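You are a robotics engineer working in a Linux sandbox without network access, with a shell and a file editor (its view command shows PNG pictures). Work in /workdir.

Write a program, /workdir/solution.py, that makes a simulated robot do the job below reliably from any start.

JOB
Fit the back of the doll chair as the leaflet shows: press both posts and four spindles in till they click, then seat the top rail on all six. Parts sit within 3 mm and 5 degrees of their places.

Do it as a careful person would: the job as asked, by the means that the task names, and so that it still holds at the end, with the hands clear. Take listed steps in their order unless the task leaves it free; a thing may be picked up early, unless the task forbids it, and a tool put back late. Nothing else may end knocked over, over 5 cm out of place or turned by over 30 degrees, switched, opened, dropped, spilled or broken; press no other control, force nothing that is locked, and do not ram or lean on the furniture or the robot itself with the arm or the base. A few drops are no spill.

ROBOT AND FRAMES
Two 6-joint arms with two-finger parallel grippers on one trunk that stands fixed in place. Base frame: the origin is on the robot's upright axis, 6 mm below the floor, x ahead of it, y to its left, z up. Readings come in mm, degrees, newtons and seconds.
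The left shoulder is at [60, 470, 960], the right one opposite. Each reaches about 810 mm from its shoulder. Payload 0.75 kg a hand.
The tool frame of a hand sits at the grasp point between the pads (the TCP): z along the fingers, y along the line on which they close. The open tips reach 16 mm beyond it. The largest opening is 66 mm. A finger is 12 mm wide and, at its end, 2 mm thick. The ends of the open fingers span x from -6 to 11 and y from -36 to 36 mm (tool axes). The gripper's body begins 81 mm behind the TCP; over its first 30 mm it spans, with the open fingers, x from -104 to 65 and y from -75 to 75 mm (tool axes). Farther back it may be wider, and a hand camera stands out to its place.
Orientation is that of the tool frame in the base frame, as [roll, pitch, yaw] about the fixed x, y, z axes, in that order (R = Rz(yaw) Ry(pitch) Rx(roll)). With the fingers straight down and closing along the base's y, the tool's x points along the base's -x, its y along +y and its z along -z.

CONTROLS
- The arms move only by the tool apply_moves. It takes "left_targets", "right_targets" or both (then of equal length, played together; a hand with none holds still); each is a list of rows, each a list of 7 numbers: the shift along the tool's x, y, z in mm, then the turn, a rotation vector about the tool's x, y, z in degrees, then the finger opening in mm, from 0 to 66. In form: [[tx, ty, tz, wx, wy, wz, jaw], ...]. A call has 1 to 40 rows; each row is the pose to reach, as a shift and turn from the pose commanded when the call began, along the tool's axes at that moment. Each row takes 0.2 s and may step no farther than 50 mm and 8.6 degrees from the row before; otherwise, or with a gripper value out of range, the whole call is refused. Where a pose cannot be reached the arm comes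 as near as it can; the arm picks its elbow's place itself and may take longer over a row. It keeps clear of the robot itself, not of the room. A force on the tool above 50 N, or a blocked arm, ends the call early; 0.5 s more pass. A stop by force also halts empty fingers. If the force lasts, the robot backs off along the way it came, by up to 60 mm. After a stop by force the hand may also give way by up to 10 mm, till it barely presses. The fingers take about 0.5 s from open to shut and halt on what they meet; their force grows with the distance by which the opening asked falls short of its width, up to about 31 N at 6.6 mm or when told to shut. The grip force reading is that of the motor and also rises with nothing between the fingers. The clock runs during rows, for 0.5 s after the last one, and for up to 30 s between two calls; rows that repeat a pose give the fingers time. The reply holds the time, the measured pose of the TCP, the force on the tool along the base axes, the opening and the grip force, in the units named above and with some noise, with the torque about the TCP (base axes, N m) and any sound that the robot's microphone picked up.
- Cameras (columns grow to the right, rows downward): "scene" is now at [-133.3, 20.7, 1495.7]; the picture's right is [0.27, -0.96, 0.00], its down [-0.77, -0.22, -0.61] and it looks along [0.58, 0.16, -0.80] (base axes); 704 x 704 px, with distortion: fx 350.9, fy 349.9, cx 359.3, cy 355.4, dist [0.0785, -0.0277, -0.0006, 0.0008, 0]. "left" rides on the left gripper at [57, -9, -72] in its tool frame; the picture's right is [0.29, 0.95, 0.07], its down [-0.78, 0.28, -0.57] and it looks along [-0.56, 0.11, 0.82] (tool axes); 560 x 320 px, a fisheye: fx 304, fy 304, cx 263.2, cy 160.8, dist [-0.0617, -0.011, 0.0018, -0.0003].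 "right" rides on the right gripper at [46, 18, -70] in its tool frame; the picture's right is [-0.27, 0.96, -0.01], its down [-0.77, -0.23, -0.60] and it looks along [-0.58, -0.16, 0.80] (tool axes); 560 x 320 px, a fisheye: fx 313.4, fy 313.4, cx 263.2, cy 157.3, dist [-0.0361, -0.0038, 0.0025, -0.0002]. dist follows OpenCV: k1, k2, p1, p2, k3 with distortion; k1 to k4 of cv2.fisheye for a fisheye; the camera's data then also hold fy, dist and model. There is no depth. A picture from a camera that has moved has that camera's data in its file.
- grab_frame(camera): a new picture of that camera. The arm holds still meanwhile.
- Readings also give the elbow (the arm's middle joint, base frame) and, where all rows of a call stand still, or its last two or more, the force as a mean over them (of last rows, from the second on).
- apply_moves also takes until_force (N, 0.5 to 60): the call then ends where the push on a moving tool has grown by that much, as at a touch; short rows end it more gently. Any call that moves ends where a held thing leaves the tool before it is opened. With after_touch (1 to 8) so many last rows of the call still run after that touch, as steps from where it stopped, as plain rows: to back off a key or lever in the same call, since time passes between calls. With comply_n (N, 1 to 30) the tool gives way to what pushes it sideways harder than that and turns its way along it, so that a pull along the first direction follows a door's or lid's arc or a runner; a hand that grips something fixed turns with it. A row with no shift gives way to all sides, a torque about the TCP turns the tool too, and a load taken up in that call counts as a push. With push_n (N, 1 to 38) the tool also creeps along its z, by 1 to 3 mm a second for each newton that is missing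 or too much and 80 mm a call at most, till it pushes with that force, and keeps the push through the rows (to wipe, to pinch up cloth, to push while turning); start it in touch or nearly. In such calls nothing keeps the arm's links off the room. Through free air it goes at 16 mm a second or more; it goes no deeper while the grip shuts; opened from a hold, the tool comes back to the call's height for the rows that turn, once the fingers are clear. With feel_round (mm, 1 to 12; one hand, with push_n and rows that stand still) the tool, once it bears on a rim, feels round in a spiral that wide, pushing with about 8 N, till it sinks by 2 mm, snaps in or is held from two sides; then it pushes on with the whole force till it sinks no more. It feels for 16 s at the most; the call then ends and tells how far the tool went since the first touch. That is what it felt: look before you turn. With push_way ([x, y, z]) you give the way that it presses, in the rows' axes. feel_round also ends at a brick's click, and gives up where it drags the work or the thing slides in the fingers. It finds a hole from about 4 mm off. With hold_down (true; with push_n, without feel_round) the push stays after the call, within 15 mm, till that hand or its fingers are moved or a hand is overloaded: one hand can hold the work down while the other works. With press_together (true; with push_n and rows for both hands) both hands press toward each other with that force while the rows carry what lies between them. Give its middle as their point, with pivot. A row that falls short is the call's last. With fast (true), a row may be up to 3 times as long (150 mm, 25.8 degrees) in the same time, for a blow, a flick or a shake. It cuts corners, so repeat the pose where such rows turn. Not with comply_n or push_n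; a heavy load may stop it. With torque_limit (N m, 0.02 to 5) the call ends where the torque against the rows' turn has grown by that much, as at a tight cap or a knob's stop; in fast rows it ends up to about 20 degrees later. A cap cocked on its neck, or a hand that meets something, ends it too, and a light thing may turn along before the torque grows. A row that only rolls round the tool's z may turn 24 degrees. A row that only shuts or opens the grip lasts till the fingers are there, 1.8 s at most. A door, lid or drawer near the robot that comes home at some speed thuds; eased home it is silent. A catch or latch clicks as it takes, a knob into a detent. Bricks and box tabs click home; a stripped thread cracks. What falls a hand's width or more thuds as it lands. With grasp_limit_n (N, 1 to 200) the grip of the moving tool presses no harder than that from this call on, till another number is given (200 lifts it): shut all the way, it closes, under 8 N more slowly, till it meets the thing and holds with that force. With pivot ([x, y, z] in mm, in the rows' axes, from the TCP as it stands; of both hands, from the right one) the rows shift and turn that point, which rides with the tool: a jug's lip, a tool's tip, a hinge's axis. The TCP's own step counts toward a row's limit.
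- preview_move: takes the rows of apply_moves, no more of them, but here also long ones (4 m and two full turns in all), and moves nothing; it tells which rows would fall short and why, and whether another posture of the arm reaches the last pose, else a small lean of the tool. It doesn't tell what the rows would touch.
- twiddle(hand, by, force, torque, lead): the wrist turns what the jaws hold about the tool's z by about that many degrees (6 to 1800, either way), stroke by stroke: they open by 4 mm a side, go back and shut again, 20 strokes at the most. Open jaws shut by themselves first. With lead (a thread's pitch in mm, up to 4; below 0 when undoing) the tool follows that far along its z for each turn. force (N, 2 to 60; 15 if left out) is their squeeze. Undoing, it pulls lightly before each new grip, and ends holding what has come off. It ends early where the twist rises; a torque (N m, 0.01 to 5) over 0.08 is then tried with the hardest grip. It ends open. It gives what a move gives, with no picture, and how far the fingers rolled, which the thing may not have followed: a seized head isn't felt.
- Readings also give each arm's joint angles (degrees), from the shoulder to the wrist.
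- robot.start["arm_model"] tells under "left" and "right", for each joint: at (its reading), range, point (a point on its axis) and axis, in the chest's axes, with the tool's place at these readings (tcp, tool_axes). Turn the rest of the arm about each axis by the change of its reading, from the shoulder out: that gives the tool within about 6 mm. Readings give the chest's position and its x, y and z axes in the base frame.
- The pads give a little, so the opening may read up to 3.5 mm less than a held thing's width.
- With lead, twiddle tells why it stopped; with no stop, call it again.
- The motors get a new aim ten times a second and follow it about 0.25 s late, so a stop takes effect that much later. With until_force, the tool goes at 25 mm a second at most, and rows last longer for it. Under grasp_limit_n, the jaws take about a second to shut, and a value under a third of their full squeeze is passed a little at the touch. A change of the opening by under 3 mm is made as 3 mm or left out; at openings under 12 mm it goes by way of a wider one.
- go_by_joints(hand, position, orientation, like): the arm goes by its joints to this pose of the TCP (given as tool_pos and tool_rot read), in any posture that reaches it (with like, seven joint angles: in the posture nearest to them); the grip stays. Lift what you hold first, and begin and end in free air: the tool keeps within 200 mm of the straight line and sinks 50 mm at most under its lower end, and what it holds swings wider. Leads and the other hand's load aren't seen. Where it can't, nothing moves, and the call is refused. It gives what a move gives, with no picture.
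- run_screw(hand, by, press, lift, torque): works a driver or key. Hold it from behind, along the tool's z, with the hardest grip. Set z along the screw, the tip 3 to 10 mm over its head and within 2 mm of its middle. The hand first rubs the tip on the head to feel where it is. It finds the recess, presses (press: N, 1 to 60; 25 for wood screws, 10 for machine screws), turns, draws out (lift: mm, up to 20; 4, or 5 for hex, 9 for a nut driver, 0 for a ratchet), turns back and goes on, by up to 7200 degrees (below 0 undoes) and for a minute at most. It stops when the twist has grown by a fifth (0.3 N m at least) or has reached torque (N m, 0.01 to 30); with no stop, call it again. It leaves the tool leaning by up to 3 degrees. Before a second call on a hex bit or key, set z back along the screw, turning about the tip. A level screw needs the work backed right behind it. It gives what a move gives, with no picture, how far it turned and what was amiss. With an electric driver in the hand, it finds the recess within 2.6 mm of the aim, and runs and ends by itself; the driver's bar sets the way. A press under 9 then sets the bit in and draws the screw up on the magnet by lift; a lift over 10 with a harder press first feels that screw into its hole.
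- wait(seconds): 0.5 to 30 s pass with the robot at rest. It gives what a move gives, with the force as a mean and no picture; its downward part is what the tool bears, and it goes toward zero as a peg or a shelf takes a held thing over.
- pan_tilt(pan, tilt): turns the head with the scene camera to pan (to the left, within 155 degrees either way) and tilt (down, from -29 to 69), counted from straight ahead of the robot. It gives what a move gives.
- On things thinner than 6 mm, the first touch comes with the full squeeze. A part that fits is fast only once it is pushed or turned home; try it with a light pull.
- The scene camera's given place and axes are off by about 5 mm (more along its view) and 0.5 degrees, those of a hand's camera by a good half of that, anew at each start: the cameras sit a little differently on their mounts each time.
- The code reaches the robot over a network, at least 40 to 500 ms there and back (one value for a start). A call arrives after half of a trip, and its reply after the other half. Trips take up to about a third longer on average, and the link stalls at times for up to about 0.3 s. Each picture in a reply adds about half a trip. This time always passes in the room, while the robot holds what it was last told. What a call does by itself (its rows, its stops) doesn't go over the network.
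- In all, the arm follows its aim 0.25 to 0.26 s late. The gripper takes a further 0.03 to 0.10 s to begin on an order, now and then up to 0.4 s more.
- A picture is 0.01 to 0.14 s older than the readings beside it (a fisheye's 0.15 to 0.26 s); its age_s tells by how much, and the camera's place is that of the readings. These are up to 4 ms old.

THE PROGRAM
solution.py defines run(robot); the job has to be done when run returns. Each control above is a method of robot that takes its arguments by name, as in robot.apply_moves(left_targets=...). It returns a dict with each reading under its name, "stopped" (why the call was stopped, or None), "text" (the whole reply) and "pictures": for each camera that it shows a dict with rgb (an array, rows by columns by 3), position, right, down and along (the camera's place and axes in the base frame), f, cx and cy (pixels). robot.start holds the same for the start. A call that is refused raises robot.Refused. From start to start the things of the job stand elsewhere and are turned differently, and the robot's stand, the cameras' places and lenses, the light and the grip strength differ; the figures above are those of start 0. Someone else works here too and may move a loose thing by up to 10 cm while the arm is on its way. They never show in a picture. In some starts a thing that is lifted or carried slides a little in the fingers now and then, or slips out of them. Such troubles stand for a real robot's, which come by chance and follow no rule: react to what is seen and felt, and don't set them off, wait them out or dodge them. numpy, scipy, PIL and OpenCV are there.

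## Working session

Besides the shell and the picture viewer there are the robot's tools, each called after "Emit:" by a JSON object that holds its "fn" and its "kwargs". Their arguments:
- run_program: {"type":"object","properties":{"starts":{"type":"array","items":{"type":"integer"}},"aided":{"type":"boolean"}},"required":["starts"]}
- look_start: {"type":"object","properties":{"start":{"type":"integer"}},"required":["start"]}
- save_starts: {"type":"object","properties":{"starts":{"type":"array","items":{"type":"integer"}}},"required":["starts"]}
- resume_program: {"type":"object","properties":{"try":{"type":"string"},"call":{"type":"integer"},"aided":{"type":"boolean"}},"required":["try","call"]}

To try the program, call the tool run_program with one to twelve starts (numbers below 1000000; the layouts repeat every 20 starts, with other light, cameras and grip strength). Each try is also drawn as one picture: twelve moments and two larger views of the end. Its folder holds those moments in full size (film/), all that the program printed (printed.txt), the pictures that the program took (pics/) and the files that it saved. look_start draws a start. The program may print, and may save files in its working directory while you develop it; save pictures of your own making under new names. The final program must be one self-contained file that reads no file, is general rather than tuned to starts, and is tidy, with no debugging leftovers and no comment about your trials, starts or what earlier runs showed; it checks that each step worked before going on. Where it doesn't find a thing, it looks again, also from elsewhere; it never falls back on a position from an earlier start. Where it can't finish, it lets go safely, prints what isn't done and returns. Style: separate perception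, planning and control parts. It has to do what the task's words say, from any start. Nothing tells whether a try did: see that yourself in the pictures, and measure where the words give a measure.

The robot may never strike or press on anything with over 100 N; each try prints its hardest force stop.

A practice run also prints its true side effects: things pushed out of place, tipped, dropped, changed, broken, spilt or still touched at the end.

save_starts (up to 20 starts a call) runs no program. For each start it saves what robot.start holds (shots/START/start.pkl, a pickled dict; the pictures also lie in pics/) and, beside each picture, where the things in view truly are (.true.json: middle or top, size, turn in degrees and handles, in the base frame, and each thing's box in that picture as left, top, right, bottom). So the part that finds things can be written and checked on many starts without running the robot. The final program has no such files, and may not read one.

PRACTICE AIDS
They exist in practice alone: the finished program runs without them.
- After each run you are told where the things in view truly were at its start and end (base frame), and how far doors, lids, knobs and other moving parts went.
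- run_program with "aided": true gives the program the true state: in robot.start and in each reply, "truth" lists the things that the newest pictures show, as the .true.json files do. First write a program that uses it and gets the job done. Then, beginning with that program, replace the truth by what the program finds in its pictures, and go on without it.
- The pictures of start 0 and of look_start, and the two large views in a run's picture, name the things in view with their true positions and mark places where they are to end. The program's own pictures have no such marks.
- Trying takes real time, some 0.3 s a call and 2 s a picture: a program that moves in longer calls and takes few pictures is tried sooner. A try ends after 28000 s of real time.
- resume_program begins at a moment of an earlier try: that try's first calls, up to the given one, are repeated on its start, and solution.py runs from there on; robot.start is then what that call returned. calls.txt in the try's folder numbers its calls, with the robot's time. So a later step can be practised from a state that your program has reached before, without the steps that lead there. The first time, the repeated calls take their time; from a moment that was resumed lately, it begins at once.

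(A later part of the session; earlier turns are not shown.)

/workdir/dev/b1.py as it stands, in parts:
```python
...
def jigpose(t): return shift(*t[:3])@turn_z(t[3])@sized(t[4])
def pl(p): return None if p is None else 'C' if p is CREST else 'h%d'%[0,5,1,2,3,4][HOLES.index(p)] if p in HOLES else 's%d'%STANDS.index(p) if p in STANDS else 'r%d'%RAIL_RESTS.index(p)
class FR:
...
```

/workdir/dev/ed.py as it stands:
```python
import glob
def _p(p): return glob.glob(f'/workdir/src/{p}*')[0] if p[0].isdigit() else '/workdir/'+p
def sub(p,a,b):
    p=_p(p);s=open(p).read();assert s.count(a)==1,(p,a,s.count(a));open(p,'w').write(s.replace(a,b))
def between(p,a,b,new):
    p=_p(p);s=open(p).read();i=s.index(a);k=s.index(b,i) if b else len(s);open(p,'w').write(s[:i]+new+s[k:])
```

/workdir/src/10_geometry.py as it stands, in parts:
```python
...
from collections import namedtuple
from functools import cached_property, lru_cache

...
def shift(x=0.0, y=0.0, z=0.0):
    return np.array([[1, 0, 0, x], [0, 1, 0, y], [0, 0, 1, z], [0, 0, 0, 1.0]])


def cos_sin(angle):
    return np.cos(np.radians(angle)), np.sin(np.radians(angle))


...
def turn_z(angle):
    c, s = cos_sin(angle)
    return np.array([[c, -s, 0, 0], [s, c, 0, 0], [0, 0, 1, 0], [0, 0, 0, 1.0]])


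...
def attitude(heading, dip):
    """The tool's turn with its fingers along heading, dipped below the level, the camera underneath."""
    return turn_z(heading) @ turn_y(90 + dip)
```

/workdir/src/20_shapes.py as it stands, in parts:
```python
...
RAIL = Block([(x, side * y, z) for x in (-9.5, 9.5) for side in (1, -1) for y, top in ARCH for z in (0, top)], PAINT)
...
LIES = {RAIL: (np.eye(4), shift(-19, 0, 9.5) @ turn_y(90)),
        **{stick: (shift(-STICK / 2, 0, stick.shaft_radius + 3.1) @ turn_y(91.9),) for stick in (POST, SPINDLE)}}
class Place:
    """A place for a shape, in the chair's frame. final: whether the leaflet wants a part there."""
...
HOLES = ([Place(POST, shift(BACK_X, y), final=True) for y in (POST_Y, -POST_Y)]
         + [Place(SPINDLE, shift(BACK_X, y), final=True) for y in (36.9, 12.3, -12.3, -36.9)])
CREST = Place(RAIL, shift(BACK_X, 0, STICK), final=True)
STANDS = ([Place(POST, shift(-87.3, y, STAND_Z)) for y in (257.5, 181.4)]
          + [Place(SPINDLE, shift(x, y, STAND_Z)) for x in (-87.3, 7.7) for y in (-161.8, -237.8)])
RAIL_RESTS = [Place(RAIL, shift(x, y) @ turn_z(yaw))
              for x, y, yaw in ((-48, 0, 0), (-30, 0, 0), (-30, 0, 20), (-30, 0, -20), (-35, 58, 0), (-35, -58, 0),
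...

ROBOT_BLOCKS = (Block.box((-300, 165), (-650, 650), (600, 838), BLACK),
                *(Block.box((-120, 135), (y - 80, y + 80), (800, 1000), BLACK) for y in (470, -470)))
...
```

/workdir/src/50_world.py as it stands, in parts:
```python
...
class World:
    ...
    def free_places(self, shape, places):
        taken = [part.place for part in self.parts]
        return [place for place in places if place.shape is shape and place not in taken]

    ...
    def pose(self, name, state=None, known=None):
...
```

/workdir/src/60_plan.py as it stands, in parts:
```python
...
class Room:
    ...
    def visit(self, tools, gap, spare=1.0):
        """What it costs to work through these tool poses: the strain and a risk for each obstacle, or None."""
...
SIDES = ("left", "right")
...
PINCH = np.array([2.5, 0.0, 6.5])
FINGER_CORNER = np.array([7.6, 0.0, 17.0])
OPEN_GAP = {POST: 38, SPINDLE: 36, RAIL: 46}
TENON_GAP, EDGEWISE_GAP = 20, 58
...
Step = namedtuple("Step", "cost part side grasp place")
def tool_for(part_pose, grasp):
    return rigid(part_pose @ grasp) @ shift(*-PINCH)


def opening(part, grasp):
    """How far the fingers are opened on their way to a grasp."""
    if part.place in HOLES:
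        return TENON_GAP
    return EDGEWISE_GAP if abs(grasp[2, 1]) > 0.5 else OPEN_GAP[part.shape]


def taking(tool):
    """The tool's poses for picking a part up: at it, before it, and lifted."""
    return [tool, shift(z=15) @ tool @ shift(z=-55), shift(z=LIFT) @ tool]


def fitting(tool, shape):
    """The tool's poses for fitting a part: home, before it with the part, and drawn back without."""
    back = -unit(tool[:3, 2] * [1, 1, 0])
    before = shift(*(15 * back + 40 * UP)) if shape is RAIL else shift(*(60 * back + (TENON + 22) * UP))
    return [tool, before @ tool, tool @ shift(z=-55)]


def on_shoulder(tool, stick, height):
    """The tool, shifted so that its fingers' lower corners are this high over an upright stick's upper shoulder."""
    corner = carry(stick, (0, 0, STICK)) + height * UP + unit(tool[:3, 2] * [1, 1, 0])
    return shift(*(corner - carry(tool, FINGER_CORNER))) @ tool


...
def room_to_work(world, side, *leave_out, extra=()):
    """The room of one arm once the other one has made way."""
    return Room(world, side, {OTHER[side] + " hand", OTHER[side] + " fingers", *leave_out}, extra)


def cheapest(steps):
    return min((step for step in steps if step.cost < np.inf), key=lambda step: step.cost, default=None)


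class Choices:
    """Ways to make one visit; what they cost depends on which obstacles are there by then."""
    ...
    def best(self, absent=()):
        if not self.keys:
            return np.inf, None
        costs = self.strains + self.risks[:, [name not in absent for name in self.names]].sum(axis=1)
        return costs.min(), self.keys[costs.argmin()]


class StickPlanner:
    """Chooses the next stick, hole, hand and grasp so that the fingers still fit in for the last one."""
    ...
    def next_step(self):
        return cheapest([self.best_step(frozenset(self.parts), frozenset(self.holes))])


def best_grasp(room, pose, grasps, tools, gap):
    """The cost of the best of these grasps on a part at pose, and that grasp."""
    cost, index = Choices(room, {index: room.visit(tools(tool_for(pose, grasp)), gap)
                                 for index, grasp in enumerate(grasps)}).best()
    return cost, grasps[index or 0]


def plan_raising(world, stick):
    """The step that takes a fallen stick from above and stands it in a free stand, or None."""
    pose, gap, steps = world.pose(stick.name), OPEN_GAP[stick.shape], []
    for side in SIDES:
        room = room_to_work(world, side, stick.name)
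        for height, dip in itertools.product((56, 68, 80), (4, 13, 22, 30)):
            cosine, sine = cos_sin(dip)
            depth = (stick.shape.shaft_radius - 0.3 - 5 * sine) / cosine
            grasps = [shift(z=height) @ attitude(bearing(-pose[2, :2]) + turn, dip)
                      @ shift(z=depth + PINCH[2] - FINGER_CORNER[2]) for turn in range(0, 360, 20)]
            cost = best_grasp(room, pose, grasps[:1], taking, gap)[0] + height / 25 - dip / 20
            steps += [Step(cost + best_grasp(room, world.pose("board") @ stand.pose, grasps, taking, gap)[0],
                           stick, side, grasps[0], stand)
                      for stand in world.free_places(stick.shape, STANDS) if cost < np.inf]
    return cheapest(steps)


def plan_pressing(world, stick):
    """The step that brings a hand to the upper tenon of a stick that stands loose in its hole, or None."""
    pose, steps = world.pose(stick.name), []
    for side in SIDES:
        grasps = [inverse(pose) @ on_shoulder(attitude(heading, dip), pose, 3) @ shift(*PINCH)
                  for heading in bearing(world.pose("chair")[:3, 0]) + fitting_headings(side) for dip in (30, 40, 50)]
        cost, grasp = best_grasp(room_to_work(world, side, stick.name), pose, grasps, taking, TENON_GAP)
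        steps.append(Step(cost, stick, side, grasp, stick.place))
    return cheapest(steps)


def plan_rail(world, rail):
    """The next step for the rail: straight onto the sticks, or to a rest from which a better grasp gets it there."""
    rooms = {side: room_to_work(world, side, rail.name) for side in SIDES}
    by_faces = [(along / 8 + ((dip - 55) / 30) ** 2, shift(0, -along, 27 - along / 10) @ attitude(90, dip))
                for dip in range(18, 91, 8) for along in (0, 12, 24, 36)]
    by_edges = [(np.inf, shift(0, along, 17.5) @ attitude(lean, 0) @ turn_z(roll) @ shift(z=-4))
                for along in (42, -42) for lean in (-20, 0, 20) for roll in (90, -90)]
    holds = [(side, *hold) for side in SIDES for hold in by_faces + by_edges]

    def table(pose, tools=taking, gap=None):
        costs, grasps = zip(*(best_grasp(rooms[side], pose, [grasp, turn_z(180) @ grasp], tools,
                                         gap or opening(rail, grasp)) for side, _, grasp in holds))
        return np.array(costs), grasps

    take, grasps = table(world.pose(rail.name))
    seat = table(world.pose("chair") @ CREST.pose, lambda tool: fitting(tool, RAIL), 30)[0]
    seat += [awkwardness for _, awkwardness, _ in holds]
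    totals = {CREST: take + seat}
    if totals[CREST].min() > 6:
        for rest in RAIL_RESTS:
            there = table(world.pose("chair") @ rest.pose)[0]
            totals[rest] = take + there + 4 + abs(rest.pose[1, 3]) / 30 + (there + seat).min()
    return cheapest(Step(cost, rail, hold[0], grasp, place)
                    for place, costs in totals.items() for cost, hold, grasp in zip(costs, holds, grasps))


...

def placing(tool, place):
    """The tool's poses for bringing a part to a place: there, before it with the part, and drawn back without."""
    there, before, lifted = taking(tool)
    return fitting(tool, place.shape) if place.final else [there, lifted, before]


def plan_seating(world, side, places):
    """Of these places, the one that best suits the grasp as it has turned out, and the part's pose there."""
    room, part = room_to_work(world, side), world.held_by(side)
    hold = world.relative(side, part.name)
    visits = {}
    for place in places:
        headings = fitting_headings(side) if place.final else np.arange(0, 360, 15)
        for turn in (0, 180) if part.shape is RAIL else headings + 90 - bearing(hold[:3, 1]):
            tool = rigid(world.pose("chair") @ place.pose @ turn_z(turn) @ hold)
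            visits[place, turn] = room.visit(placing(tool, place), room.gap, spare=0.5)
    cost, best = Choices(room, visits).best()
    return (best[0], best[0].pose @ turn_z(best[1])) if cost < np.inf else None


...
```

```bash
cd /workdir/dev && cat > e7.py <<'E'
from ed import *
between('20','RAIL_RESTS =','ROBOT_BLOCKS','''RESTS = ([Place(RAIL, shift(x, y) @ turn_z(yaw))
          for x, y, yaw in ((-48, 0, 0), (-30, 0, 0), (-30, 0, 20), (-30, 0, -20), (-35, 58, 0), (-35, -58, 0),
                            (-48, 40, 90), (-48, -40, 90), (-45, 55, 45), (-45, -55, -45))]
         + [Place(stick, shift(-22) @ turn_z(yaw) @ LIES[stick][0])
            for stick in (POST, SPINDLE) for yaw in range(0, 360, 30)])

''')
sub('50','RAIL_RESTS','RESTS');sub('80','RAIL_RESTS','RESTS')
between('60','def plan_raising','def plan_pressing','')
between('60','def plan_rail','def plan_seating','''def rail_holds():
    """Ways to hold the rail, each as how ill it suits the seating and the grasps that are alike to the hand."""
    by_faces = [(along / 8 + ((dip - 55) / 30) ** 2, shift(0, -along, 27 - along / 10) @ attitude(90, dip))
                for dip in range(18, 91, 8) for along in (0, 12, 24, 36)]
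    by_edges = [(np.inf, shift(0, along, 17.5) @ attitude(lean, 0) @ turn_z(roll) @ shift(z=-4))
                for along in (42, -42) for lean in range(-45, 46, 15) for roll in (90, -90)]
    return [(cost, [grasp, turn_z(180) @ grasp]) for cost, grasp in by_faces + by_edges]


def fallen_stick_holds(shape):
    """The same for a stick, with the very tips of the fingers, so that they clear what it lies on."""
    holds = []
    for height, dip, roll in itertools.product((56, 70, 84), range(-50, 51, 10), (0, 180)):
        cosine, sine = cos_sin(abs(dip))
        depth = (shape.shaft_radius - 5 * sine) / cosine
        tips = shift(z=depth + PINCH[2] - FINGER_CORNER[2]) @ turn_z(roll)
        holds.append((height / 25, [shift(z=height) @ attitude(heading, dip) @ tips for heading in range(0, 360, 30)]))
    return holds


def plan_moving(world, part, holds, goals):
    """The step that takes a part straight to a goal, or to a rest from which a better grasp gets it there."""
    rooms = {side: room_to_work(world, side, part.name) for side in SIDES}
    sides, (awkwardness, alikes) = np.repeat(SIDES, len(holds)).tolist(), zip(*holds * len(SIDES))

    def table(pose, tools=taking, gap=None):
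        costs, grasps = zip(*(best_grasp(rooms[side], pose, alike, tools, gap or opening(part, alike[0]))
                              for side, alike in zip(sides, alikes)))
        return np.array(costs), grasps

    take, grasps = table(world.pose(part.name))
    arrivals = [table(world.pose("chair") @ goal.pose, partial(placing, place=goal), 30)[0] + awkwardness
                for goal in goals]
    totals, onward = dict(zip(goals, take + arrivals)), np.min(arrivals, axis=0)
    if take.min() < np.inf and (take + onward).min() > 6:
        for rest in world.free_places(part.shape, RESTS):
            there = table(world.pose("chair") @ rest.pose)[0]
            totals[rest] = take + there + 4 + abs(rest.pose[1, 3]) / 30 + (there + onward).min()
    return cheapest(Step(cost, part, side, grasp, place)
                    for place, costs in totals.items() for cost, side, grasp in zip(costs, sides, grasps))


def plan_step(world, parts):
    """What to do next about these parts of one shape, going by where they are now, or None."""
    for part in parts:
        if part.shape is RAIL:
            return plan_moving(world, part, rail_holds(), [CREST])
        if part.place in HOLES:
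            return plan_pressing(world, part)
        if part.place not in STANDS:
            return plan_moving(world, part, fallen_stick_holds(part.shape), world.free_places(part.shape, STANDS))
    return StickPlanner(world, parts).next_step()


''')
sub('60','''def on_shoulder''','''def placing(tool, place):
    """The tool's poses for bringing a part to any place: there, before it with the part, and drawn back without."""
    there, before, lifted = taking(tool)
    return fitting(tool, place.shape) if place.final else [there, lifted, before]


def on_shoulder''')
sub('60','''    cost, index = Choices(room, {index: room.visit(tools(tool_for(pose, grasp)), gap)
                                 for index, grasp in enumerate(grasps)}).best()
''','''    cost, index = Choices(room, {index: room.visit(tools(tool_for(pose, grasp)), gap)
                                 for index, grasp in enumerate(grasps) if (pose @ grasp)[2, 2] < 0.1}).best()
''')
sub('60','''    if part.place in HOLES:
        return TENON_GAP
''','''    if part.shape is not RAIL and part.place not in STANDS:
        return TENON_GAP if part.place in HOLES else OPEN_GAP[part.shape] - 10
''')
sub('10','cached_property, lru_cache','cached_property, lru_cache, partial')
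E
python e7.py; sed -i 's/RAIL_RESTS/RESTS/g' b1.py hook.py; time (python b1.py plan 'range(20)' > /tmp/p1 2>&1 & python b1.py lying 'range(0,20,4)' > /tmp/p2 2>&1; wait); cat /tmp/p1 /tmp/p2
```

```text
0 L4>h1 z83 y0 d30 c10 | Ll>C z27 y0 d66 c2 4
1 L1>h4 z83 y0 d30 c9 | Ll>C z27 y0 d42 c5 5
2 L4>h1 z83 y0 d30 c8 | Ll>C z27 y0 d66 c2 5
3 R3>h4 z72 y0 d22 c8 | Ll>C z27 y0 d34 c7 6
4 L2>h4 z83 y0 d30 c8 | Ll>C z27 y0 d50 c3 5
5 L1>h4 z72 y0 d22 c10 | Ll>r6 z27 y0 d74 c10 | Rl>C z27 y0 d58 c2 6
6 L2>h4 z72 y0 d22 c8 | Ll>C z27 y0 d42 c3 4
7 L1>h4 z72 y0 d22 c9 | Ll>C z27 y0 d66 c2 5
8 L4>h1 z83 y0 d30 c10 | Ll>C z27 y0 d74 c2 4
9 R3>h4 z72 y0 d22 c8 | Ll>C z27 y0 d58 c2 5
10 R3>h4 z72 y0 d22 c9 | Ll>C z27 y0 d74 c2 5
11 L4>h1 z83 y0 d22 c10 | Ll>C z27 y0 d66 c2 5
12 L1>h4 z72 y0 d22 c9 | Ll>r0 z23 y36 d58 c16 | Rl>C z25 y-24 d18 c9 6
13 R3>h4 z72 y0 d22 c9 | Ll>C z26 y12 d50 c9 5
14 L1>h4 z83 y0 d30 c9 | Ll>C z27 y0 d58 c4 5
15 L1>h4 z72 y0 d22 c9 | Ll>C z27 y0 d42 c4 5
16 L4>h1 z83 y0 d30 c9 | Ll>C z27 y0 d66 c2 5
17 L1>h4 z83 y0 d30 c8 | Ll>C z27 y0 d58 c3 5
18 R3>h4 z72 y0 d22 c10 | Ll>C z27 y0 d50 c3 5
19 L1>h4 z83 y0 d30 c9 | Ll>C z27 y0 d58 c3 5
0 NONE | L1>r17 z54 y0 d-30 c24 | L1>s0 z58 y0 d30 c8 | NONE | NONE | L2>s2 z62 y0 d50 c8 | NONE | Rl>r7 z18 y44 d0 c15 | Ll>r7 z18 y-45 d0 c16
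4 NONE | NONE | L1>s0 z58 y0 d30 c7 | NONE | NONE | L2>s2 z62 y0 d50 c8 | Ll>r6 z18 y-42 d0 c18 | NONE | Ll>r4 z18 y42 d0 c21
8 NONE | NONE | L1>s0 z71 y0 d10 c12 | NONE | L2>s3 z86 y0 d20 c8 | L2>r30 z55 y0 d-10 c28 | Ll>r4 z18 y42 d0 c20 | Ll>r6 z18 y-43 d0 c14 | NONE
12 NONE | NONE | NONE | NONE | NONE | R2>s3 z62 y0 d50 c8 | Ll>r5 z18 y-43 d0 c26 | Ll>r5 z18 y-43 d0 c27 | Rl>r5 z18 y-44 d0 c22
16 NONE | L1>r16 z83 y0 d-10 c35 | L1>s0 z58 y0 d30 c8 | NONE | NONE | NONE | Ll>r6 z18 y-42 d0 c20 | NONE | Ll>r6 z18 y-42 d0 c19
real	1m49.901s
user	3m32.684s
sys	0m0.206s
```

```bash
cd /workdir && ls && wc -l src/* && cat dev/build.sh && cat dev/hook.py
```

```text
dev
pics
runs
shots
solution.py
src
src_v012
start0
v
   268 src/10_geometry.py
    80 src/20_shapes.py
   140 src/30_picture.py
   184 src/40_fit.py
   203 src/50_world.py
   146 src/55_search.py
   417 src/60_plan.py
   112 src/70_arm.py
   444 src/80_job.py
  1994 total
#!/bin/bash
# build.sh [hook files...]
cd /workdir; cat src/*.py "$@" > solution.py; python -c "import ast;ast.parse(open('/workdir/solution.py').read())"


# ---------------------------------------------------------------- development hooks
import sys, pickle, time, traceback
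np.set_printoptions(precision=2, suppress=True, linewidth=220)
class H: n=0; log=[]; truth=[]; depth=0; job=None; t=0; quiet=False; cpu=0
def _pl(p): return None if p is None else 'C' if p is CREST else 'h%d'%[0,5,1,2,3,4][HOLES.index(p)] if p in HOLES else 's%d'%STANDS.index(p) if p in STANDS else 'r%d'%RESTS.index(p)
_ALL=HOLES+STANDS+RESTS+[CREST,None]
def _short(a):
    if isinstance(a,Place): return _pl(a)
    if isinstance(a,list) and a and isinstance(a[0],(Part,Place)): return ','.join(map(_short,a))
    if callable(a): return a.__name__
    if isinstance(a,Step): return f"Step({a.part.name},{_pl(a.place)},{a.side},z{a.grasp[2,3]:.0f} y{a.grasp[1,3]:.0f} d{angle_between(a.grasp[:3,2],UP)-90:.0f} c{a.cost:.1f})"
    if isinstance(a,Part): return a.name
    if isinstance(a,np.ndarray): return str(a[:3,3].round(1)) if a.shape==(4,4) else str(a.round(1).tolist()) if a.size<7 else '..'
    if not isinstance(a,Fit) and isinstance(a,(list,tuple)) and len(a) and isinstance(a[0],np.ndarray): return '..'
    if isinstance(a,Fit): return f"fit {sum(a.found.values()):.0f}/{sum(a.expected.values()):.0f} s{a.surprise:.1f}"
    return str(a)[:70]
_out=open('trace.txt','w')
def _say(*a): print('  '*H.depth+' '.join(map(str,a)),file=_out,flush=True)
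def _trace(cls,name):
    f=getattr(cls,name)
    def g(self,*a,**k):
        _say(f'> {name}',*map(_short,a),f'[#{H.n} t{H.t:.0f}]');H.depth+=1
        try:
            r=f(self,*a,**k)
            if r is not None:_say('=',_short(r))
            return r
        except Exception as e:
            if not getattr(e,'told',0):_say('!!',repr(e));e.told=1
            raise
        finally: H.depth-=1
    setattr(cls,name,g)
def _overlay(w,cam,name):
    pic=w.pictures[cam];ft=w.fitter(cam);M=ft.poses_at(w.state)
    m=Marks(pic,ft.bodies,{b.name for b in ft.bodies}-{'stand','legs','left hand','right hand',OTHER.get(cam,'')+' fingers'},M,M[None]*0,np.zeros(11))
    F=2;im=cv2.resize(np.clip(pic.rgb,0,255).astype(np.uint8)[...,::-1],None,fx=F,fy=F,interpolation=cv2.INTER_CUBIC)
    if m.edge_count:
        m.search(3);o,f=m.match(np.zeros((1,len(m.pixels))),1.)
        for u,k in zip(m.pixels,f[0]>.3):cv2.circle(im,(int(((u[0]+.5)*F-.5)*8),int(((u[1]+.5)*F-.5)*8)),8,(0,255,0) if k else (0,0,255),-1,cv2.LINE_AA,3)
    cv2.imwrite(name,im if cam=='scene' else im[::-1,::-1])
def _truth(w,part):
    kind={POST:'back post',SPINDLE:'spindle',RAIL:'top rail'}[part.shape];P=w.pose(part.name)
    c=carry(P,[0,0,19 if part.shape is RAIL else STICK/2])
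    t=min((x for x in H.truth if x['name']==kind),key=lambda x:np.linalg.norm(c-x['centre']),default=None)
    return '' if t is None else f"err {(c-t['centre']).round(1)} tilt {angle_between(P[:3,2],UP):.1f}/{t.get('tilt')}"
class _Robot:
    def __init__(s,r): s.r=r;s.start=r.start;s.Refused=r.Refused
    def __getattr__(s,name):
        def call(**k):
            d=getattr(s.r,name)(**k);H.n+=1;H.t=d.get('t',H.t)
            t=d.get('truth') or [];t=t['things'] if isinstance(t,dict) else t
            if name=='grab_frame':H.truth=t
            H.log.append((H.n,name,k,{a:b for a,b in d.items() if a not in('pictures','text')},{c:{a:b for a,b in p.items() if a!='rgb'} for c,p in (d.get('pictures') or {}).items()}))
            if name=='grab_frame':cv2.imwrite(f'p{H.n:03d}.png',np.asarray(d['pictures'][k['camera']]['rgb'],np.uint8)[...,::-1])
            else:
                h=k.get('hand') or ('left' if 'left_targets' in k else 'right')
                extra=[l for l in d['text'].split('\n') if l.strip() and not l.startswith(('t:','left_','right_','chest','head','left joints','right joints'))]
                _say(f'#{H.n}',h[0],len(k.get(h+'_targets',[])),'t',d['t'],'F',d.get(h+'_mean force',d[h+'_contact_force']),'gap',d[h+'_finger_gap'],'z',d[h+'_tool_pos'][2],d['stopped'] or '',extra or '')
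            return d
        return call
def _snap(w):
    return dict(state=w.state,cov=w.covariance.astype(np.float64),slots=dict(w.slots),links=w.links,postures=w.postures,gaps={h:a.gap for h,a in w.arms.items()},gains=w.gains,parts=[{k:_ALL.index(v) if k=='place' else v for k,v in vars(p).items() if k!='shape'} for p in w.parts])
_take=World.take_picture
def take_picture(w,cam,data):
    _take(w,cam,data);H.log.append((H.n,'world',cam,_snap(w)))
World.take_picture=take_picture
_match=World.match
def match(w,cam,sought,*a,**k):
    t=time.process_time();f=_match(w,cam,sought,*a,**k);t=time.process_time()-t
    if H.job is not None and w is not H.job.world and cam=='scene' and sys._getframe(1).f_code.co_name in('match_kit','spot_loose_parts'):_say(f'#{H.n} scene check',len(sought),_short(f))
    if H.job is not None and w is H.job.world:
        part=next((p for p in w.parts if {p.name}==set(sought)),None);more=''
        if part:
            more=_truth(w,part);par=w.links[part.name][0]
            if par in SIDES:
                M=w.relative(part.name,par);ax=unit(M[:3,2]);z=carry(inverse(M),PINCH)[2];o=carry(M,[0,0,z])-PINCH;more+=f' pinch z{z:.1f} y{o[1]:.1f} d{o@np.cross([0,1,0],ax):.1f} dip {np.degrees(np.arctan2(-ax[2],-ax[0])):.1f} {np.degrees(ax[1]):.1f}'
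            C=w.relative(part.name,'chair');m=carry(C,part.mates)
            if par in SIDES or part.place not in STANDS:
                tgt=min((carry(p.pose@turn_z(a),part.mates) for p in HOLES+STANDS+[CREST] for a in (0,180) if p.shape is part.shape),key=lambda t:np.linalg.norm(t-m))
                more+=f" miss {(m-tgt).round(1).tolist()} lean {np.degrees(C[:2,2]).round(1)} doubt {w.doubt(w.slopes(part.name,'chair',part.mates)):.2f}"
        elif 'seat' in sought:
            B=w.pose('board');c=[x for x in H.truth if x['name']=='doll chair']
            more=f"board {B[:3,3].round(1)} {bearing(B[:3,0]):.1f} {np.linalg.norm(B[:3,0]):.4f} chair {w.state[w.slots['chair']][[0,1,5]].round(1)}"+(f" err {(carry(w.pose('chair'),[-1.6,0,0])-[*c[0]['centre'][:2],c[0]['foot_top_z'][1]]).round(1)}" if c else '')
        _say(f'#{H.n} {cam}',part.name if part else 'kit' if 'seat' in sought else sought,_short(f),more,f'({t:.1f}s)')
        _overlay(w,cam,f'o{H.n:03d}_{cam}.jpg')
    return f
World.match=match
for _c in (Worker,Job,Search):
    for _n,_f in list(vars(_c).items()):
        if callable(_f) and not isinstance(_f,(staticmethod,type)) and _n not in ('__init__','call','photograph','look','check_hold','head_views','overview','take_lookout','note_click','persist','holding','misses','travel_to','on_level','outlines','sweep','unexplained','choose') and (_c,_n)!=(Search,'slide'): _trace(_c,_n)
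_init=Worker.__init__
def init(self,robot):
    _init(self,robot);H.job=self
Worker.__init__=init
_run=run
def run(robot):
    try: _run(_Robot(robot))
    except Exception as e: traceback.print_exc(file=_out);_out.flush();print('EXC',repr(e))
    finally:
        print('END calls',H.n,'t',H.t,'cpu',round(time.process_time()));pickle.dump(H.log,open('log.pkl','wb'))
```

```bash
cd /workdir && cat src/00* src/10* src/20* src/30*
```

```text
import copy
import itertools
import re
from collections import namedtuple
from functools import cached_property, lru_cache, partial

import cv2
import numpy as np
from scipy import ndimage
from scipy.sparse.csgraph import dijkstra
from scipy.spatial import ConvexHull
from scipy.spatial.transform import Rotation

# ======================================================================================
# Geometry: poses are 4 x 4 matrices, lengths are in mm, angles in degrees
# ======================================================================================

UP = np.array([0.0, 0.0, 1.0])


def unit(v):
    return v / (np.linalg.norm(v, axis=-1, keepdims=True) + 1e-12)


def shift(x=0.0, y=0.0, z=0.0):
    return np.array([[1, 0, 0, x], [0, 1, 0, y], [0, 0, 1, z], [0, 0, 0, 1.0]])


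def cos_sin(angle):
    return np.cos(np.radians(angle)), np.sin(np.radians(angle))


def turn_x(angle):
    c, s = cos_sin(angle)
    return np.array([[1, 0, 0, 0], [0, c, -s, 0], [0, s, c, 0], [0, 0, 0, 1.0]])


def turn_y(angle):
    c, s = cos_sin(angle)
    return np.array([[c, 0, s, 0], [0, 1, 0, 0], [-s, 0, c, 0], [0, 0, 0, 1.0]])


def turn_z(angle):
    c, s = cos_sin(angle)
    return np.array([[c, -s, 0, 0], [s, c, 0, 0], [0, 0, 1, 0], [0, 0, 0, 1.0]])


def sized(scale):
    return np.diag([scale, scale, scale, 1.0])


def from_twist(twist):
    """The pose of a shift (first three numbers) and a rotation vector (last three)."""
    pose = shift(*twist[:3])
    pose[:3, :3] = cv2.Rodrigues(np.radians(np.asarray(twist[3:], float)))[0]
    return pose


def to_twist(pose):
    return np.r_[pose[:3, 3], Rotation.from_matrix(pose[:3, :3]).as_rotvec(degrees=True)]


def inverse(pose):
    return np.linalg.inv(pose)


def rigid(pose):
    """The pose without its change of size."""
    return pose @ sized(1 / np.linalg.norm(pose[:3, 0]))


def bearing(vector):
    return np.degrees(np.arctan2(vector[1], vector[0]))


def carry(pose, points):
    return np.asarray(points, float) @ pose[:3, :3].T + pose[:3, 3]


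def angle_between(a, b):
    return np.degrees(np.arccos(np.clip(unit(a) @ unit(b), -1, 1)))


def wrapped(angle, period=360.0):
    return (angle + period / 2) % period - period / 2


# What a picture shows just inside an edge.
PAINT, FOLD, CREAM, WOOD, BLACK = range(5)

Edges = namedtuple("Edges", "points along outward kind")


class Block:
    """A convex solid, given by its corners."""

    def __init__(self, corners, kind):
        self.corners = np.array(corners, float)
        self.kind = kind
        hull = ConvexHull(self.corners)
        self.planes = np.unique(hull.equations.round(6), axis=0)
        self.ridges = []
        for face, neighbours in enumerate(hull.neighbors):
            for k, other in enumerate(neighbours):
                first, second = hull.equations[face, :3], hull.equations[other, :3]
                if other > face and first @ second < 0.99999:
                    a, b = self.corners[np.delete(hull.simplices[face], k)]
                    upper, lower = (first, second) if first[2] >= second[2] else (second, first)
                    self.ridges.append((a, b, upper, lower))

    @classmethod
    def box(cls, xs, ys, zs, kind):
        return cls(list(itertools.product(xs, ys, zs)), kind)

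    def wire(self, spacing):
        """Points along all ridges."""
        return np.vstack([np.linspace(a, b, int(np.linalg.norm(b - a) / spacing) + 2)
                          for a, b, _, _ in self.ridges])

    def edges(self, eye):
        """The outline, and the folds between a painted top and its sides, as seen from eye."""
        rows = []
        for a, b, upper, lower in self.ridges:
            sees_upper, sees_lower = (eye - a) @ upper > 0, (eye - a) @ lower > 0
            if sees_upper != sees_lower:
                outward, kind = upper + lower, self.kind
            elif sees_upper and self.kind == PAINT and upper[2] - lower[2] > 0.6:
                outward, kind = lower - upper, FOLD
            else:
                continue
            count = int(np.linalg.norm(b - a)) + 1
            points = a + np.outer((np.arange(count) + 0.5) / count, b - a)
            rows.append(np.c_[points, np.tile([*unit(b - a), *outward, kind], (count, 1))])
        rows = np.vstack(rows) if rows else np.zeros((0, 10))
        return Edges(rows[:, :3], rows[:, 3:6], rows[:, 6:9], rows[:, 9].astype(int))

    def hides(self, eye, points, margin):
        """Which of the points lie behind this solid, grown by margin."""
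        at_eye = self.planes[:, :3] @ eye + self.planes[:, 3] - margin
        rate = (points - eye) @ self.planes[:, :3].T
        crossing = -at_eye / np.where(np.abs(rate) < 1e-9, 1e-9, rate)
        enters = np.where(rate < -1e-9, crossing, 0).max(axis=1)
        leaves = np.where(rate >= -1e-9, crossing, 1).min(axis=1)
        return np.maximum(enters, 0) < np.minimum(leaves, 1)

    def distance(self, points):
        return (points @ self.planes[:, :3].T + self.planes[:, 3]).max(axis=1)


class Turned:
    """A turned stick along z, with its lower shoulder at z = 0 and a bare tenon at each end."""

    def __init__(self, body, tenon_radius, tip_radius, kind):
        self.kind = kind
        self.tenon_radius, self.shaft_radius = tenon_radius, body[-1][1]
        tenon = [(0.0, tenon_radius), (TENON - TAPER, tenon_radius), (TENON, tip_radius)]
        self.profile = np.array([(-z, r) for z, r in tenon[::-1]] + body
                                + [(STICK + z, r) for z, r in tenon])
        self.heights = np.arange(-TENON + 0.5, STICK + TENON, 1.0)
        self.planes = np.array([(*cos_sin(angle), 0, -tenon_radius) for angle in range(0, 360, 45)]
                               + [(0, 0, -1, -TENON), (0, 0, 1, -STICK - TENON)])

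    def radius(self, z):
        return np.interp(z, *self.profile.T)

    def wire(self, spacing):
        z = np.r_[-TENON, np.linspace(0.01, STICK - 0.01, int(STICK / spacing) + 2),
                  STICK + TENON - TAPER, STICK + TENON]
        return np.vstack([np.c_[self.radius(z) * c, self.radius(z) * s, z]
                          for c, s in map(cos_sin, range(0, 360, 45))])

    def edges(self, eye):
        """Both flanks and the rims of the tips and shoulders, as seen from eye."""
        far, toward = np.hypot(eye[0], eye[1]) + 1e-6, np.arctan2(eye[1], eye[0])
        z = self.heights
        r = self.radius(z)
        slope = (self.radius(z + 0.2) - self.radius(z - 0.2)) / 0.4
        cosine = (r - slope * (z - eye[2])) / far
        kind = np.where((z > 0) & (z < STICK), self.kind, WOOD)
        rows = []
        for side in (1, -1):
            angle = toward + side * np.arccos(np.clip(cosine, -1, 1))
            c, s = np.cos(angle), np.sin(angle)
            flank = np.c_[r * c, r * s, z, slope * c, slope * s, np.ones_like(z), c, s, -slope, kind]
            rows.append(flank[np.abs(cosine) < 0.9])
        for index, facing, kind in ((0, -1, WOOD), (3, -1, self.kind), (-4, 1, self.kind), (-1, 1, WOOD)):
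            height, rim = self.profile[index]
            turn = np.arange(-1.2, 1.21, 1 / rim)
            turn -= turn.mean()
            face_seen = (eye[2] - height) * facing > 0
            if face_seen and kind != WOOD:
                turn = turn[np.abs(np.sin(turn)) * rim > self.tenon_radius + 0.7]
            angle = toward + turn + np.pi * face_seen
            c, s, one = np.cos(angle), np.sin(angle), np.ones_like(angle)
            rows.append(np.c_[rim * c, rim * s, height * one, -s, c, 0 * one,
                              0 * one, 0 * one, facing * one, kind * one])
        rows = np.vstack(rows)
        sight = unit(eye - rows[:, :3])
        probes = rows[:, None, :3] + sight[:, None] * np.array([-12, -6, 3, 6, 12, 20])[:, None]
        rows = rows[self.distance(probes).min(axis=1) > -0.05]
        return Edges(rows[:, :3], unit(rows[:, 3:6]), rows[:, 6:9], rows[:, 9].astype(int))

    def hides(self, eye, points, margin):
        way = points - eye
        share = np.clip(-(way[:, :2] @ eye[:2]) / ((way[:, :2] ** 2).sum(axis=1) + 1e-9), 0, 1)
        return self.distance(eye + way * share[:, None]) < margin

    def distance(self, points):
        z = points[..., 2]
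        return np.maximum(np.hypot(points[..., 0], points[..., 1]) - self.radius(z),
                          np.maximum(-TENON - z, z - STICK - TENON))


class Kinematics:
    """An arm's six joints: waist, shoulder, elbow, forearm roll, wrist bend, wrist roll."""

    LOW = np.array([-150.0, -90.0, 17.0, -168.0, 3.0, -170.0])
    HIGH = np.array([150.0, 69.0, 168.0, 168.0, 122.0, 170.0])
    SPARE = np.array([5.0, 2.5, 11.0, 12.0, 11.0, 12.0])
    UPPER_ARM = np.array([59.55, 0.0, 300.0])
    FOREARM, HAND = 300.0, 199.75

    def __init__(self, side):
        self.mirror = -1 if side == "left" else 1
        self.shoulder = np.array([60.0, -470.0 * self.mirror, 960.0])

    def frames(self, q):
        """The frames behind the shoulder, the elbow and the wrist's bend, and the tool's."""
        shoulder = shift(*self.shoulder) @ turn_z(self.mirror * q[0]) @ turn_y(q[1])
        elbow = shoulder @ shift(*self.UPPER_ARM) @ turn_y(q[2])
        wrist = elbow @ shift(z=self.FOREARM) @ turn_z(self.mirror * q[3]) @ turn_y(q[4])
        return shoulder, elbow, wrist, wrist @ shift(z=self.HAND) @ turn_z(self.mirror * q[5])

    def tool(self, q):
        return self.frames(q)[3]

    def jacobian(self, q, point):
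        """The shift of a point that rides with the tool, and the tool's turn, per degree of each joint."""
        shoulder, elbow, wrist, _ = self.frames(q)
        axes = np.array([self.mirror * UP, shoulder[:3, 1], elbow[:3, 1],
                         self.mirror * elbow[:3, 2], wrist[:3, 1], self.mirror * wrist[:3, 2]])
        origins = np.array([frame[:3, 3] for frame in (shoulder, shoulder, elbow, wrist, wrist, wrist)])
        return np.vstack([np.radians(np.cross(axes, point - origins)).T, axes.T])

    def joints(self, tool):
        """The joint angles for a tool pose, with the elbow up and the wrist bent forward, or None."""
        wrist = tool[:3, 3] - self.HAND * tool[:3, 2] - self.shoulder
        upper, fore = np.linalg.norm(self.UPPER_ARM), self.FOREARM
        cosine = (wrist @ wrist - upper ** 2 - fore ** 2) / (2 * upper * fore)
        if abs(cosine) > 1:
            return None
        bend, crank = np.arccos(cosine), np.arctan2(self.UPPER_ARM[0], self.UPPER_ARM[2])
        lean = (np.arctan2(np.hypot(*wrist[:2]), wrist[2])
                - np.arctan2(fore * np.sin(bend), upper + fore * cosine))
        waist, (shoulder, elbow) = bearing(wrist), np.degrees([lean - crank, bend + crank])
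        m = (turn_z(waist) @ turn_y(shoulder + elbow))[:3, :3].T @ tool[:3, :3]
        roll, flex, spin = bearing(m[:, 2]), angle_between(m[:, 2], UP), bearing((-m[2, 0], m[2, 1]))
        return np.array([self.mirror * waist, shoulder, elbow, self.mirror * roll, flex, self.mirror * spin])

    def allows(self, q, spare=0.0):
        return bool(np.all(q >= self.LOW + spare) and np.all(q <= self.HIGH - spare))


def attitude(heading, dip):
    """The tool's turn with its fingers along heading, dipped below the level, the camera underneath."""
    return turn_z(heading) @ turn_y(90 + dip)


# ======================================================================================
# The shapes of the kit (at a nominal size; its true size is measured) and of the hands.
# The chair's frame: origin in the middle of the seat's top, x toward the back, z up.
# ======================================================================================

STICK, TENON, TAPER = 93.9, 11.6, 4.0
POST = Turned([(0.0, 7.5), (3.3, 8.25), (8.0, 7.1), (13.5, 9.0), (22.2, 9.75), (31.5, 8.65), (39.0, 6.9),
               (42.4, 8.35), (46.8, 7.15), (70.0, 7.25), (STICK, 7.3)], 4.75, 3.0, PAINT)
SPINDLE = Turned([(0.0, 5.85), (3.3, 6.75), (8.0, 5.5), (13.5, 7.4), (22.2, 8.25), (31.5, 7.2), (39.0, 5.35),
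                  (42.4, 6.8), (46.8, 5.7), (70.0, 5.8), (STICK, 5.9)], 3.35, 1.6, CREAM)
SEAT = Block.box((-72.7, 72.7), (-83.85, 83.85), (-16.7, 0), PAINT)
ARCH = np.array([(0.0, 38.1), (14.0, 37.7), (28.0, 36.6), (42.0, 34.7), (56.0, 32.0), (70.0, 28.2), (83.85, 22.6)])
RAIL = Block([(x, side * y, z) for x in (-9.5, 9.5) for side in (1, -1) for y, top in ARCH for z in (0, top)], PAINT)
BACK_X, POST_Y = 53.7, 64.85
BOARD_Z, STAND_Z = -107.3, -90.3
STAND_BLOCKS = (Block.box((-112, -63), (157, 282), (BOARD_Z, STAND_Z), WOOD),
                Block.box((-112, 32), (-262, -137), (BOARD_Z, STAND_Z), WOOD))
LEGS = Block([(a * x, b * y, z) for x, y, z in ((62, 72, -17), (85, 93, BOARD_Z))
              for a in (1, -1) for b in (1, -1)], PAINT)
TABLE_Z = BOARD_Z - 20
BOARD = Block.box((-164, 122), (-314, 314), (TABLE_Z - 50, BOARD_Z), WOOD)
TABLE = Block.box((-500, 500), (-900, 900), (TABLE_Z - 200, TABLE_Z), WOOD)
LEAFLET_SPACE = Block([(x, y, z) for x, z in ((130, TABLE_Z), (215, 140), (400, 140), (400, TABLE_Z))
                       for y in (-560, 560)], CREAM)
SUPPORTS = (SEAT, *STAND_BLOCKS, BOARD, TABLE)

# How a shape can rest on a level top, with its middle over the origin.
LIES = {RAIL: (np.eye(4), shift(-19, 0, 9.5) @ turn_y(90)),
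        **{stick: (shift(-STICK / 2, 0, stick.shaft_radius + 3.1) @ turn_y(91.9),) for stick in (POST, SPINDLE)}}


class Place:
    """A place for a shape, in the chair's frame. final: whether the leaflet wants a part there."""

    def __init__(self, shape, pose, final=False):
        self.shape, self.pose, self.final = shape, pose, final


HOLES = ([Place(POST, shift(BACK_X, y), final=True) for y in (POST_Y, -POST_Y)]
         + [Place(SPINDLE, shift(BACK_X, y), final=True) for y in (36.9, 12.3, -12.3, -36.9)])
CREST = Place(RAIL, shift(BACK_X, 0, STICK), final=True)
STANDS = ([Place(POST, shift(-87.3, y, STAND_Z)) for y in (257.5, 181.4)]
          + [Place(SPINDLE, shift(x, y, STAND_Z)) for x in (-87.3, 7.7) for y in (-161.8, -237.8)])
RESTS = ([Place(RAIL, shift(x, y) @ turn_z(yaw))
          for x, y, yaw in ((-48, 0, 0), (-30, 0, 0), (-30, 0, 20), (-30, 0, -20), (-35, 58, 0), (-35, -58, 0),
                            (-48, 40, 90), (-48, -40, 90), (-45, 55, 45), (-45, -55, -45))]
         + [Place(stick, shift(-22) @ turn_z(yaw) @ LIES[stick][0])
            for stick in (POST, SPINDLE) for yaw in range(0, 360, 30)])

ROBOT_BLOCKS = (Block.box((-300, 165), (-650, 650), (600, 838), BLACK),
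                *(Block.box((-120, 135), (y - 80, y + 80), (800, 1000), BLACK) for y in (470, -470)))
HAND_BLOCKS = (Block.box((-38, 38), (-75, 75), (-112, -79), BLACK),
               Block.box((-32, 32), (-32, 32), (-215, -112), BLACK),
               Block.box((-106, -30), (-25, 25), (-130, -78), BLACK))
HAND_CAMERA = Block.box((-13, 13), (-13, 13), (-28, -1), BLACK)
FOREARM = Block.box((-28, 28), (-45, 45), (-20, 315), BLACK)


class Finger(Block):
    """A finger in the tool's frame with the jaws shut; side is the sign of its y."""

    def __init__(self, side):
        self.flip = np.array([1, side, 1])
        sections = ((17, 7.6, -2.4, 0.2, 1.9), (-26, 16.2, -17.8, 4.4, 20.4), (-52, 23.0, -28.0, 7.0, 26.0),
                    (-81, 24.0, -28.0, 0.0, 26.0))
        super().__init__(self.flip * [(x, y, z) for z, *spans in sections for x in spans[:2] for y in spans[2:]],
                         BLACK)

    def edges(self, eye):
        """The three ridges that the hand's own camera sees as the finger's outline."""
        ridges = (((8.19, 3.16, 14.0), (14.23, 16.06, -16.0), (1, 1, 0), 30),
                  ((-3.36, 0.47, 14.0), (-15.62, 3.84, -20.0), (-1, -1, 0), 30),
                  ((-1.5, 0.24, 16.88), (6.0, 0.24, 17.1), (0, -1, 1), 8))
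        rows = np.vstack([np.c_[np.linspace(a, b, count), np.tile([*unit(np.subtract(b, a)), *outward], (count, 1))]
                          for a, b, outward, count in ridges]) * np.tile(self.flip, 3)
        return Edges(rows[:, :3], rows[:, 3:6], rows[:, 6:], np.full(len(rows), BLACK))


FINGERS = {1: Finger(1), -1: Finger(-1)}

# ======================================================================================
# Perception, part 1: what a single picture shows
# ======================================================================================


def ramp(value, low, high):
    return np.clip((value - low) / (high - low), 0, 1)


def paintness(rgb):
    """Above zero for the kit's blue-green paint, below zero for wood."""
    red, green, blue = rgb[..., 0], rgb[..., 1], rgb[..., 2]
    return (0.65 * green + 0.35 * blue - red) / (0.65 * green + 0.35 * blue + red + 20)


def white_balance(rgb):
    """Gains for a camera's colours that give the robot's own dark parts their usual warm grey."""
    pixels = cv2.blur(np.asarray(rgb, np.float32), (5, 5)).reshape(-1, 3) + 1
    light = pixels.mean(axis=1)
    low, high = np.percentile(light, (8, 28))
    tint = np.median((pixels / light[:, None])[(light >= low) & (light <= high)], axis=0)
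    return np.clip(np.array([1.1, 1.0, 0.9], np.float32) / tint, 0.75, 1.3)


class Picture:
    """A picture with its lens. Points are given in the camera's frame."""

    def __init__(self, data, gains):
        self.rgb = np.asarray(data["rgb"], np.float32) * gains
        self.size = np.array(self.rgb.shape[1::-1])
        self.focal = np.array([data["f"], data.get("fy", data["f"])])
        self.centre = np.array([data["cx"], data["cy"]])
        self.dist = np.array(data.get("dist", np.zeros(5)), float)
        self.fisheye = data.get("model") == "fisheye"
        self.told_pose = shift(*data["position"])
        axes = np.array([data["right"], data["down"], data["along"]]).T
        self.told_pose[:3, :3] = Rotation.from_matrix(axes).as_matrix()

    def project(self, points):
        k = self.dist
        if self.fisheye:
            off = np.hypot(points[..., 0], points[..., 1]) + 1e-9
            angle = np.arctan2(off, points[..., 2])
            a2 = np.minimum(angle, 1.4) ** 2
            bent = angle * (1 + a2 * (k[0] + a2 * (k[1] + a2 * (k[2] + a2 * k[3]))))
            return points[..., :2] * (bent / off)[..., None] * self.focal + self.centre
        depth = np.maximum(points[..., 2], 1.0)
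        x, y = points[..., 0] / depth, points[..., 1] / depth
        r2 = np.minimum(x * x + y * y, 3.0)
        grow = 1 + r2 * (k[0] + r2 * (k[1] + r2 * k[4]))
        return np.stack([x * grow + 2 * k[2] * x * y + k[3] * (r2 + 2 * x * x),
                         y * grow + 2 * k[3] * x * y + k[2] * (r2 + 2 * y * y)], -1) * self.focal + self.centre

    def rays(self, pixels):
        matrix = np.array([[self.focal[0], 0, self.centre[0]], [0, self.focal[1], self.centre[1]], [0, 0, 1]])
        undistort = cv2.fisheye.undistortPoints if self.fisheye else cv2.undistortPoints
        flat = undistort(np.array(pixels, float).reshape(-1, 1, 2), matrix, self.dist)[:, 0]
        return unit(np.c_[flat, np.ones(len(flat))])

    def covers(self, points, border=3):
        pixels = self.project(points)
        inside = np.all((pixels >= border) & (pixels <= self.size - 1 - border), axis=-1)
        return inside & (unit(points)[..., 2] > 0.57)

    def colours(self, pixels):
        """The colours at a two-dimensional array of pixel places."""
        pixels = pixels.astype(np.float32)
        return cv2.remap(self.rgb, pixels[..., 0], pixels[..., 1], cv2.INTER_LINEAR,
                         borderMode=cv2.BORDER_REPLICATE)

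    def edge_candidates(self, pixels, normals, kind, reach):
        """Searches along each normal for edges that suit the kind.

        Gives two tables with a column for each whole step from -reach to reach: how well an edge
        there suits (0 where there is none), and its exact offset.
        """
        steps = np.arange(-reach - 3, reach + 4)
        line = pixels[:, None] + normals[:, None] * steps[:, None]
        across = (normals[:, ::-1] * [1, -1])[:, None]
        colour = sum(self.colours(line + k * across) for k in (-1.2, 0, 1.2)) / 3
        light, paint = colour.mean(axis=2), paintness(colour)
        change = np.gradient(colour, axis=1)
        grey = change.mean(axis=2)
        strength = np.sqrt(grey ** 2 + 2.0 * ((change - grey[..., None]) ** 2).sum(axis=2))
        before, here, after = strength[:, 2:-4], strength[:, 3:-3], strength[:, 4:-2]
        light_in, light_out, paint_in, paint_out = light[:, 1:-5], light[:, 5:-1], paint[:, 1:-5], paint[:, 5:-1]
        painted = ramp(paint_in, 0.04, 0.10)
        bare = (1 - ramp(paint_in, 0.08, 0.16)) * ramp(light_in, 25, 45)
        darker_out = ramp((light_in - light_out) / (light_in + 10), 0.03, 0.2)
        suits = np.choose(kind[:, None], [
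            painted * (0.4 + 0.6 * ramp(paint_in - paint_out, 0.02, 0.10)),
            painted * ramp(paint_out, 0.02, 0.08) * darker_out,
            bare,
            bare * (0.4 + 0.6 * ramp(paint_out - paint_in, 0.0, 0.05)),
            (1 - ramp(light_in, 90, 140)) * ramp(light_out - light_in, 5, 25)])
        peak = (here >= before) & (here > after)
        inside = np.all((line[:, 3:-3] >= 2) & (line[:, 3:-3] <= self.size - 3), axis=-1)
        score = peak * inside * suits * here ** 2 / (here ** 2 + 5.0 ** 2)
        exact = steps[3:-3] + np.clip(0.5 * (after - before) / (2 * here - before - after + 1e-6), -0.5, 0.5)
        glare = 0.7 * (light_out - light_in) / (light_out + light_in + 1)  # the brighter side spreads
        return score, exact + glare

    def likeness(self, kind):
        """For each pixel, from 0 to 1: how much it looks like paint, or like a thin cream thing."""
        smooth = cv2.GaussianBlur(self.rgb, (0, 0), 0.7)
        if kind == PAINT:
            return ramp(paintness(smooth), 0.03, 0.10)
        white, width = smooth.min(axis=2), 45 if self.fisheye else 11
        ground = cv2.morphologyEx(white, cv2.MORPH_OPEN, np.ones((width, width), np.uint8))
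        return ramp(white / (ground + 1), 1.15, 1.35) * ramp(white, 50, 80) * (paintness(smooth) < 0.05)

    @cached_property
    def dark_spots(self):
        """The middles and areas of small dark spots with paint all round: empty holes in the seat."""
        light = cv2.GaussianBlur(self.rgb[..., 1], (0, 0), 0.6)
        width = 55 if self.fisheye else 9
        ground = cv2.morphologyEx(light, cv2.MORPH_CLOSE, np.ones((width // 2 | 1, width), np.uint8))
        depth = 1 - light / (ground + 1)
        paint = paintness(self.rgb)
        labels, _ = ndimage.label(depth > 0.36)
        spots = []
        for number, box in enumerate(ndimage.find_objects(labels), 1):
            rows, columns = (slice(part.start - 4, part.stop + 4) for part in box)
            if (min(rows.start, columns.start) < 0 or rows.stop > self.size[1] or columns.stop > self.size[0]
                    or max(rows.stop - rows.start, columns.stop - columns.start) > width + 12):
                continue
            away = ndimage.distance_transform_edt(labels[rows, columns] != number)
            ring = (away > 1.5) & (away < 3.1)
            if np.mean(paint[rows, columns][ring] > 0.07) < 0.9:
                continue
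            local = 1 - light[rows, columns] / np.median(light[rows, columns][ring])
            deepest = local[away == 0].max()
            if deepest < 0.3 or local[ring].max() > 0.6 * deepest:
                continue
            weight = ramp(local, 0.25 * deepest, 0.6 * deepest) * (away < 2.1)
            row, column = ndimage.center_of_mass(weight)
            spots.append((columns.start + column, rows.start + row, weight.sum()))
        return np.array(spots).reshape(-1, 3)

cat: 'src/00*': No such file or directory
```

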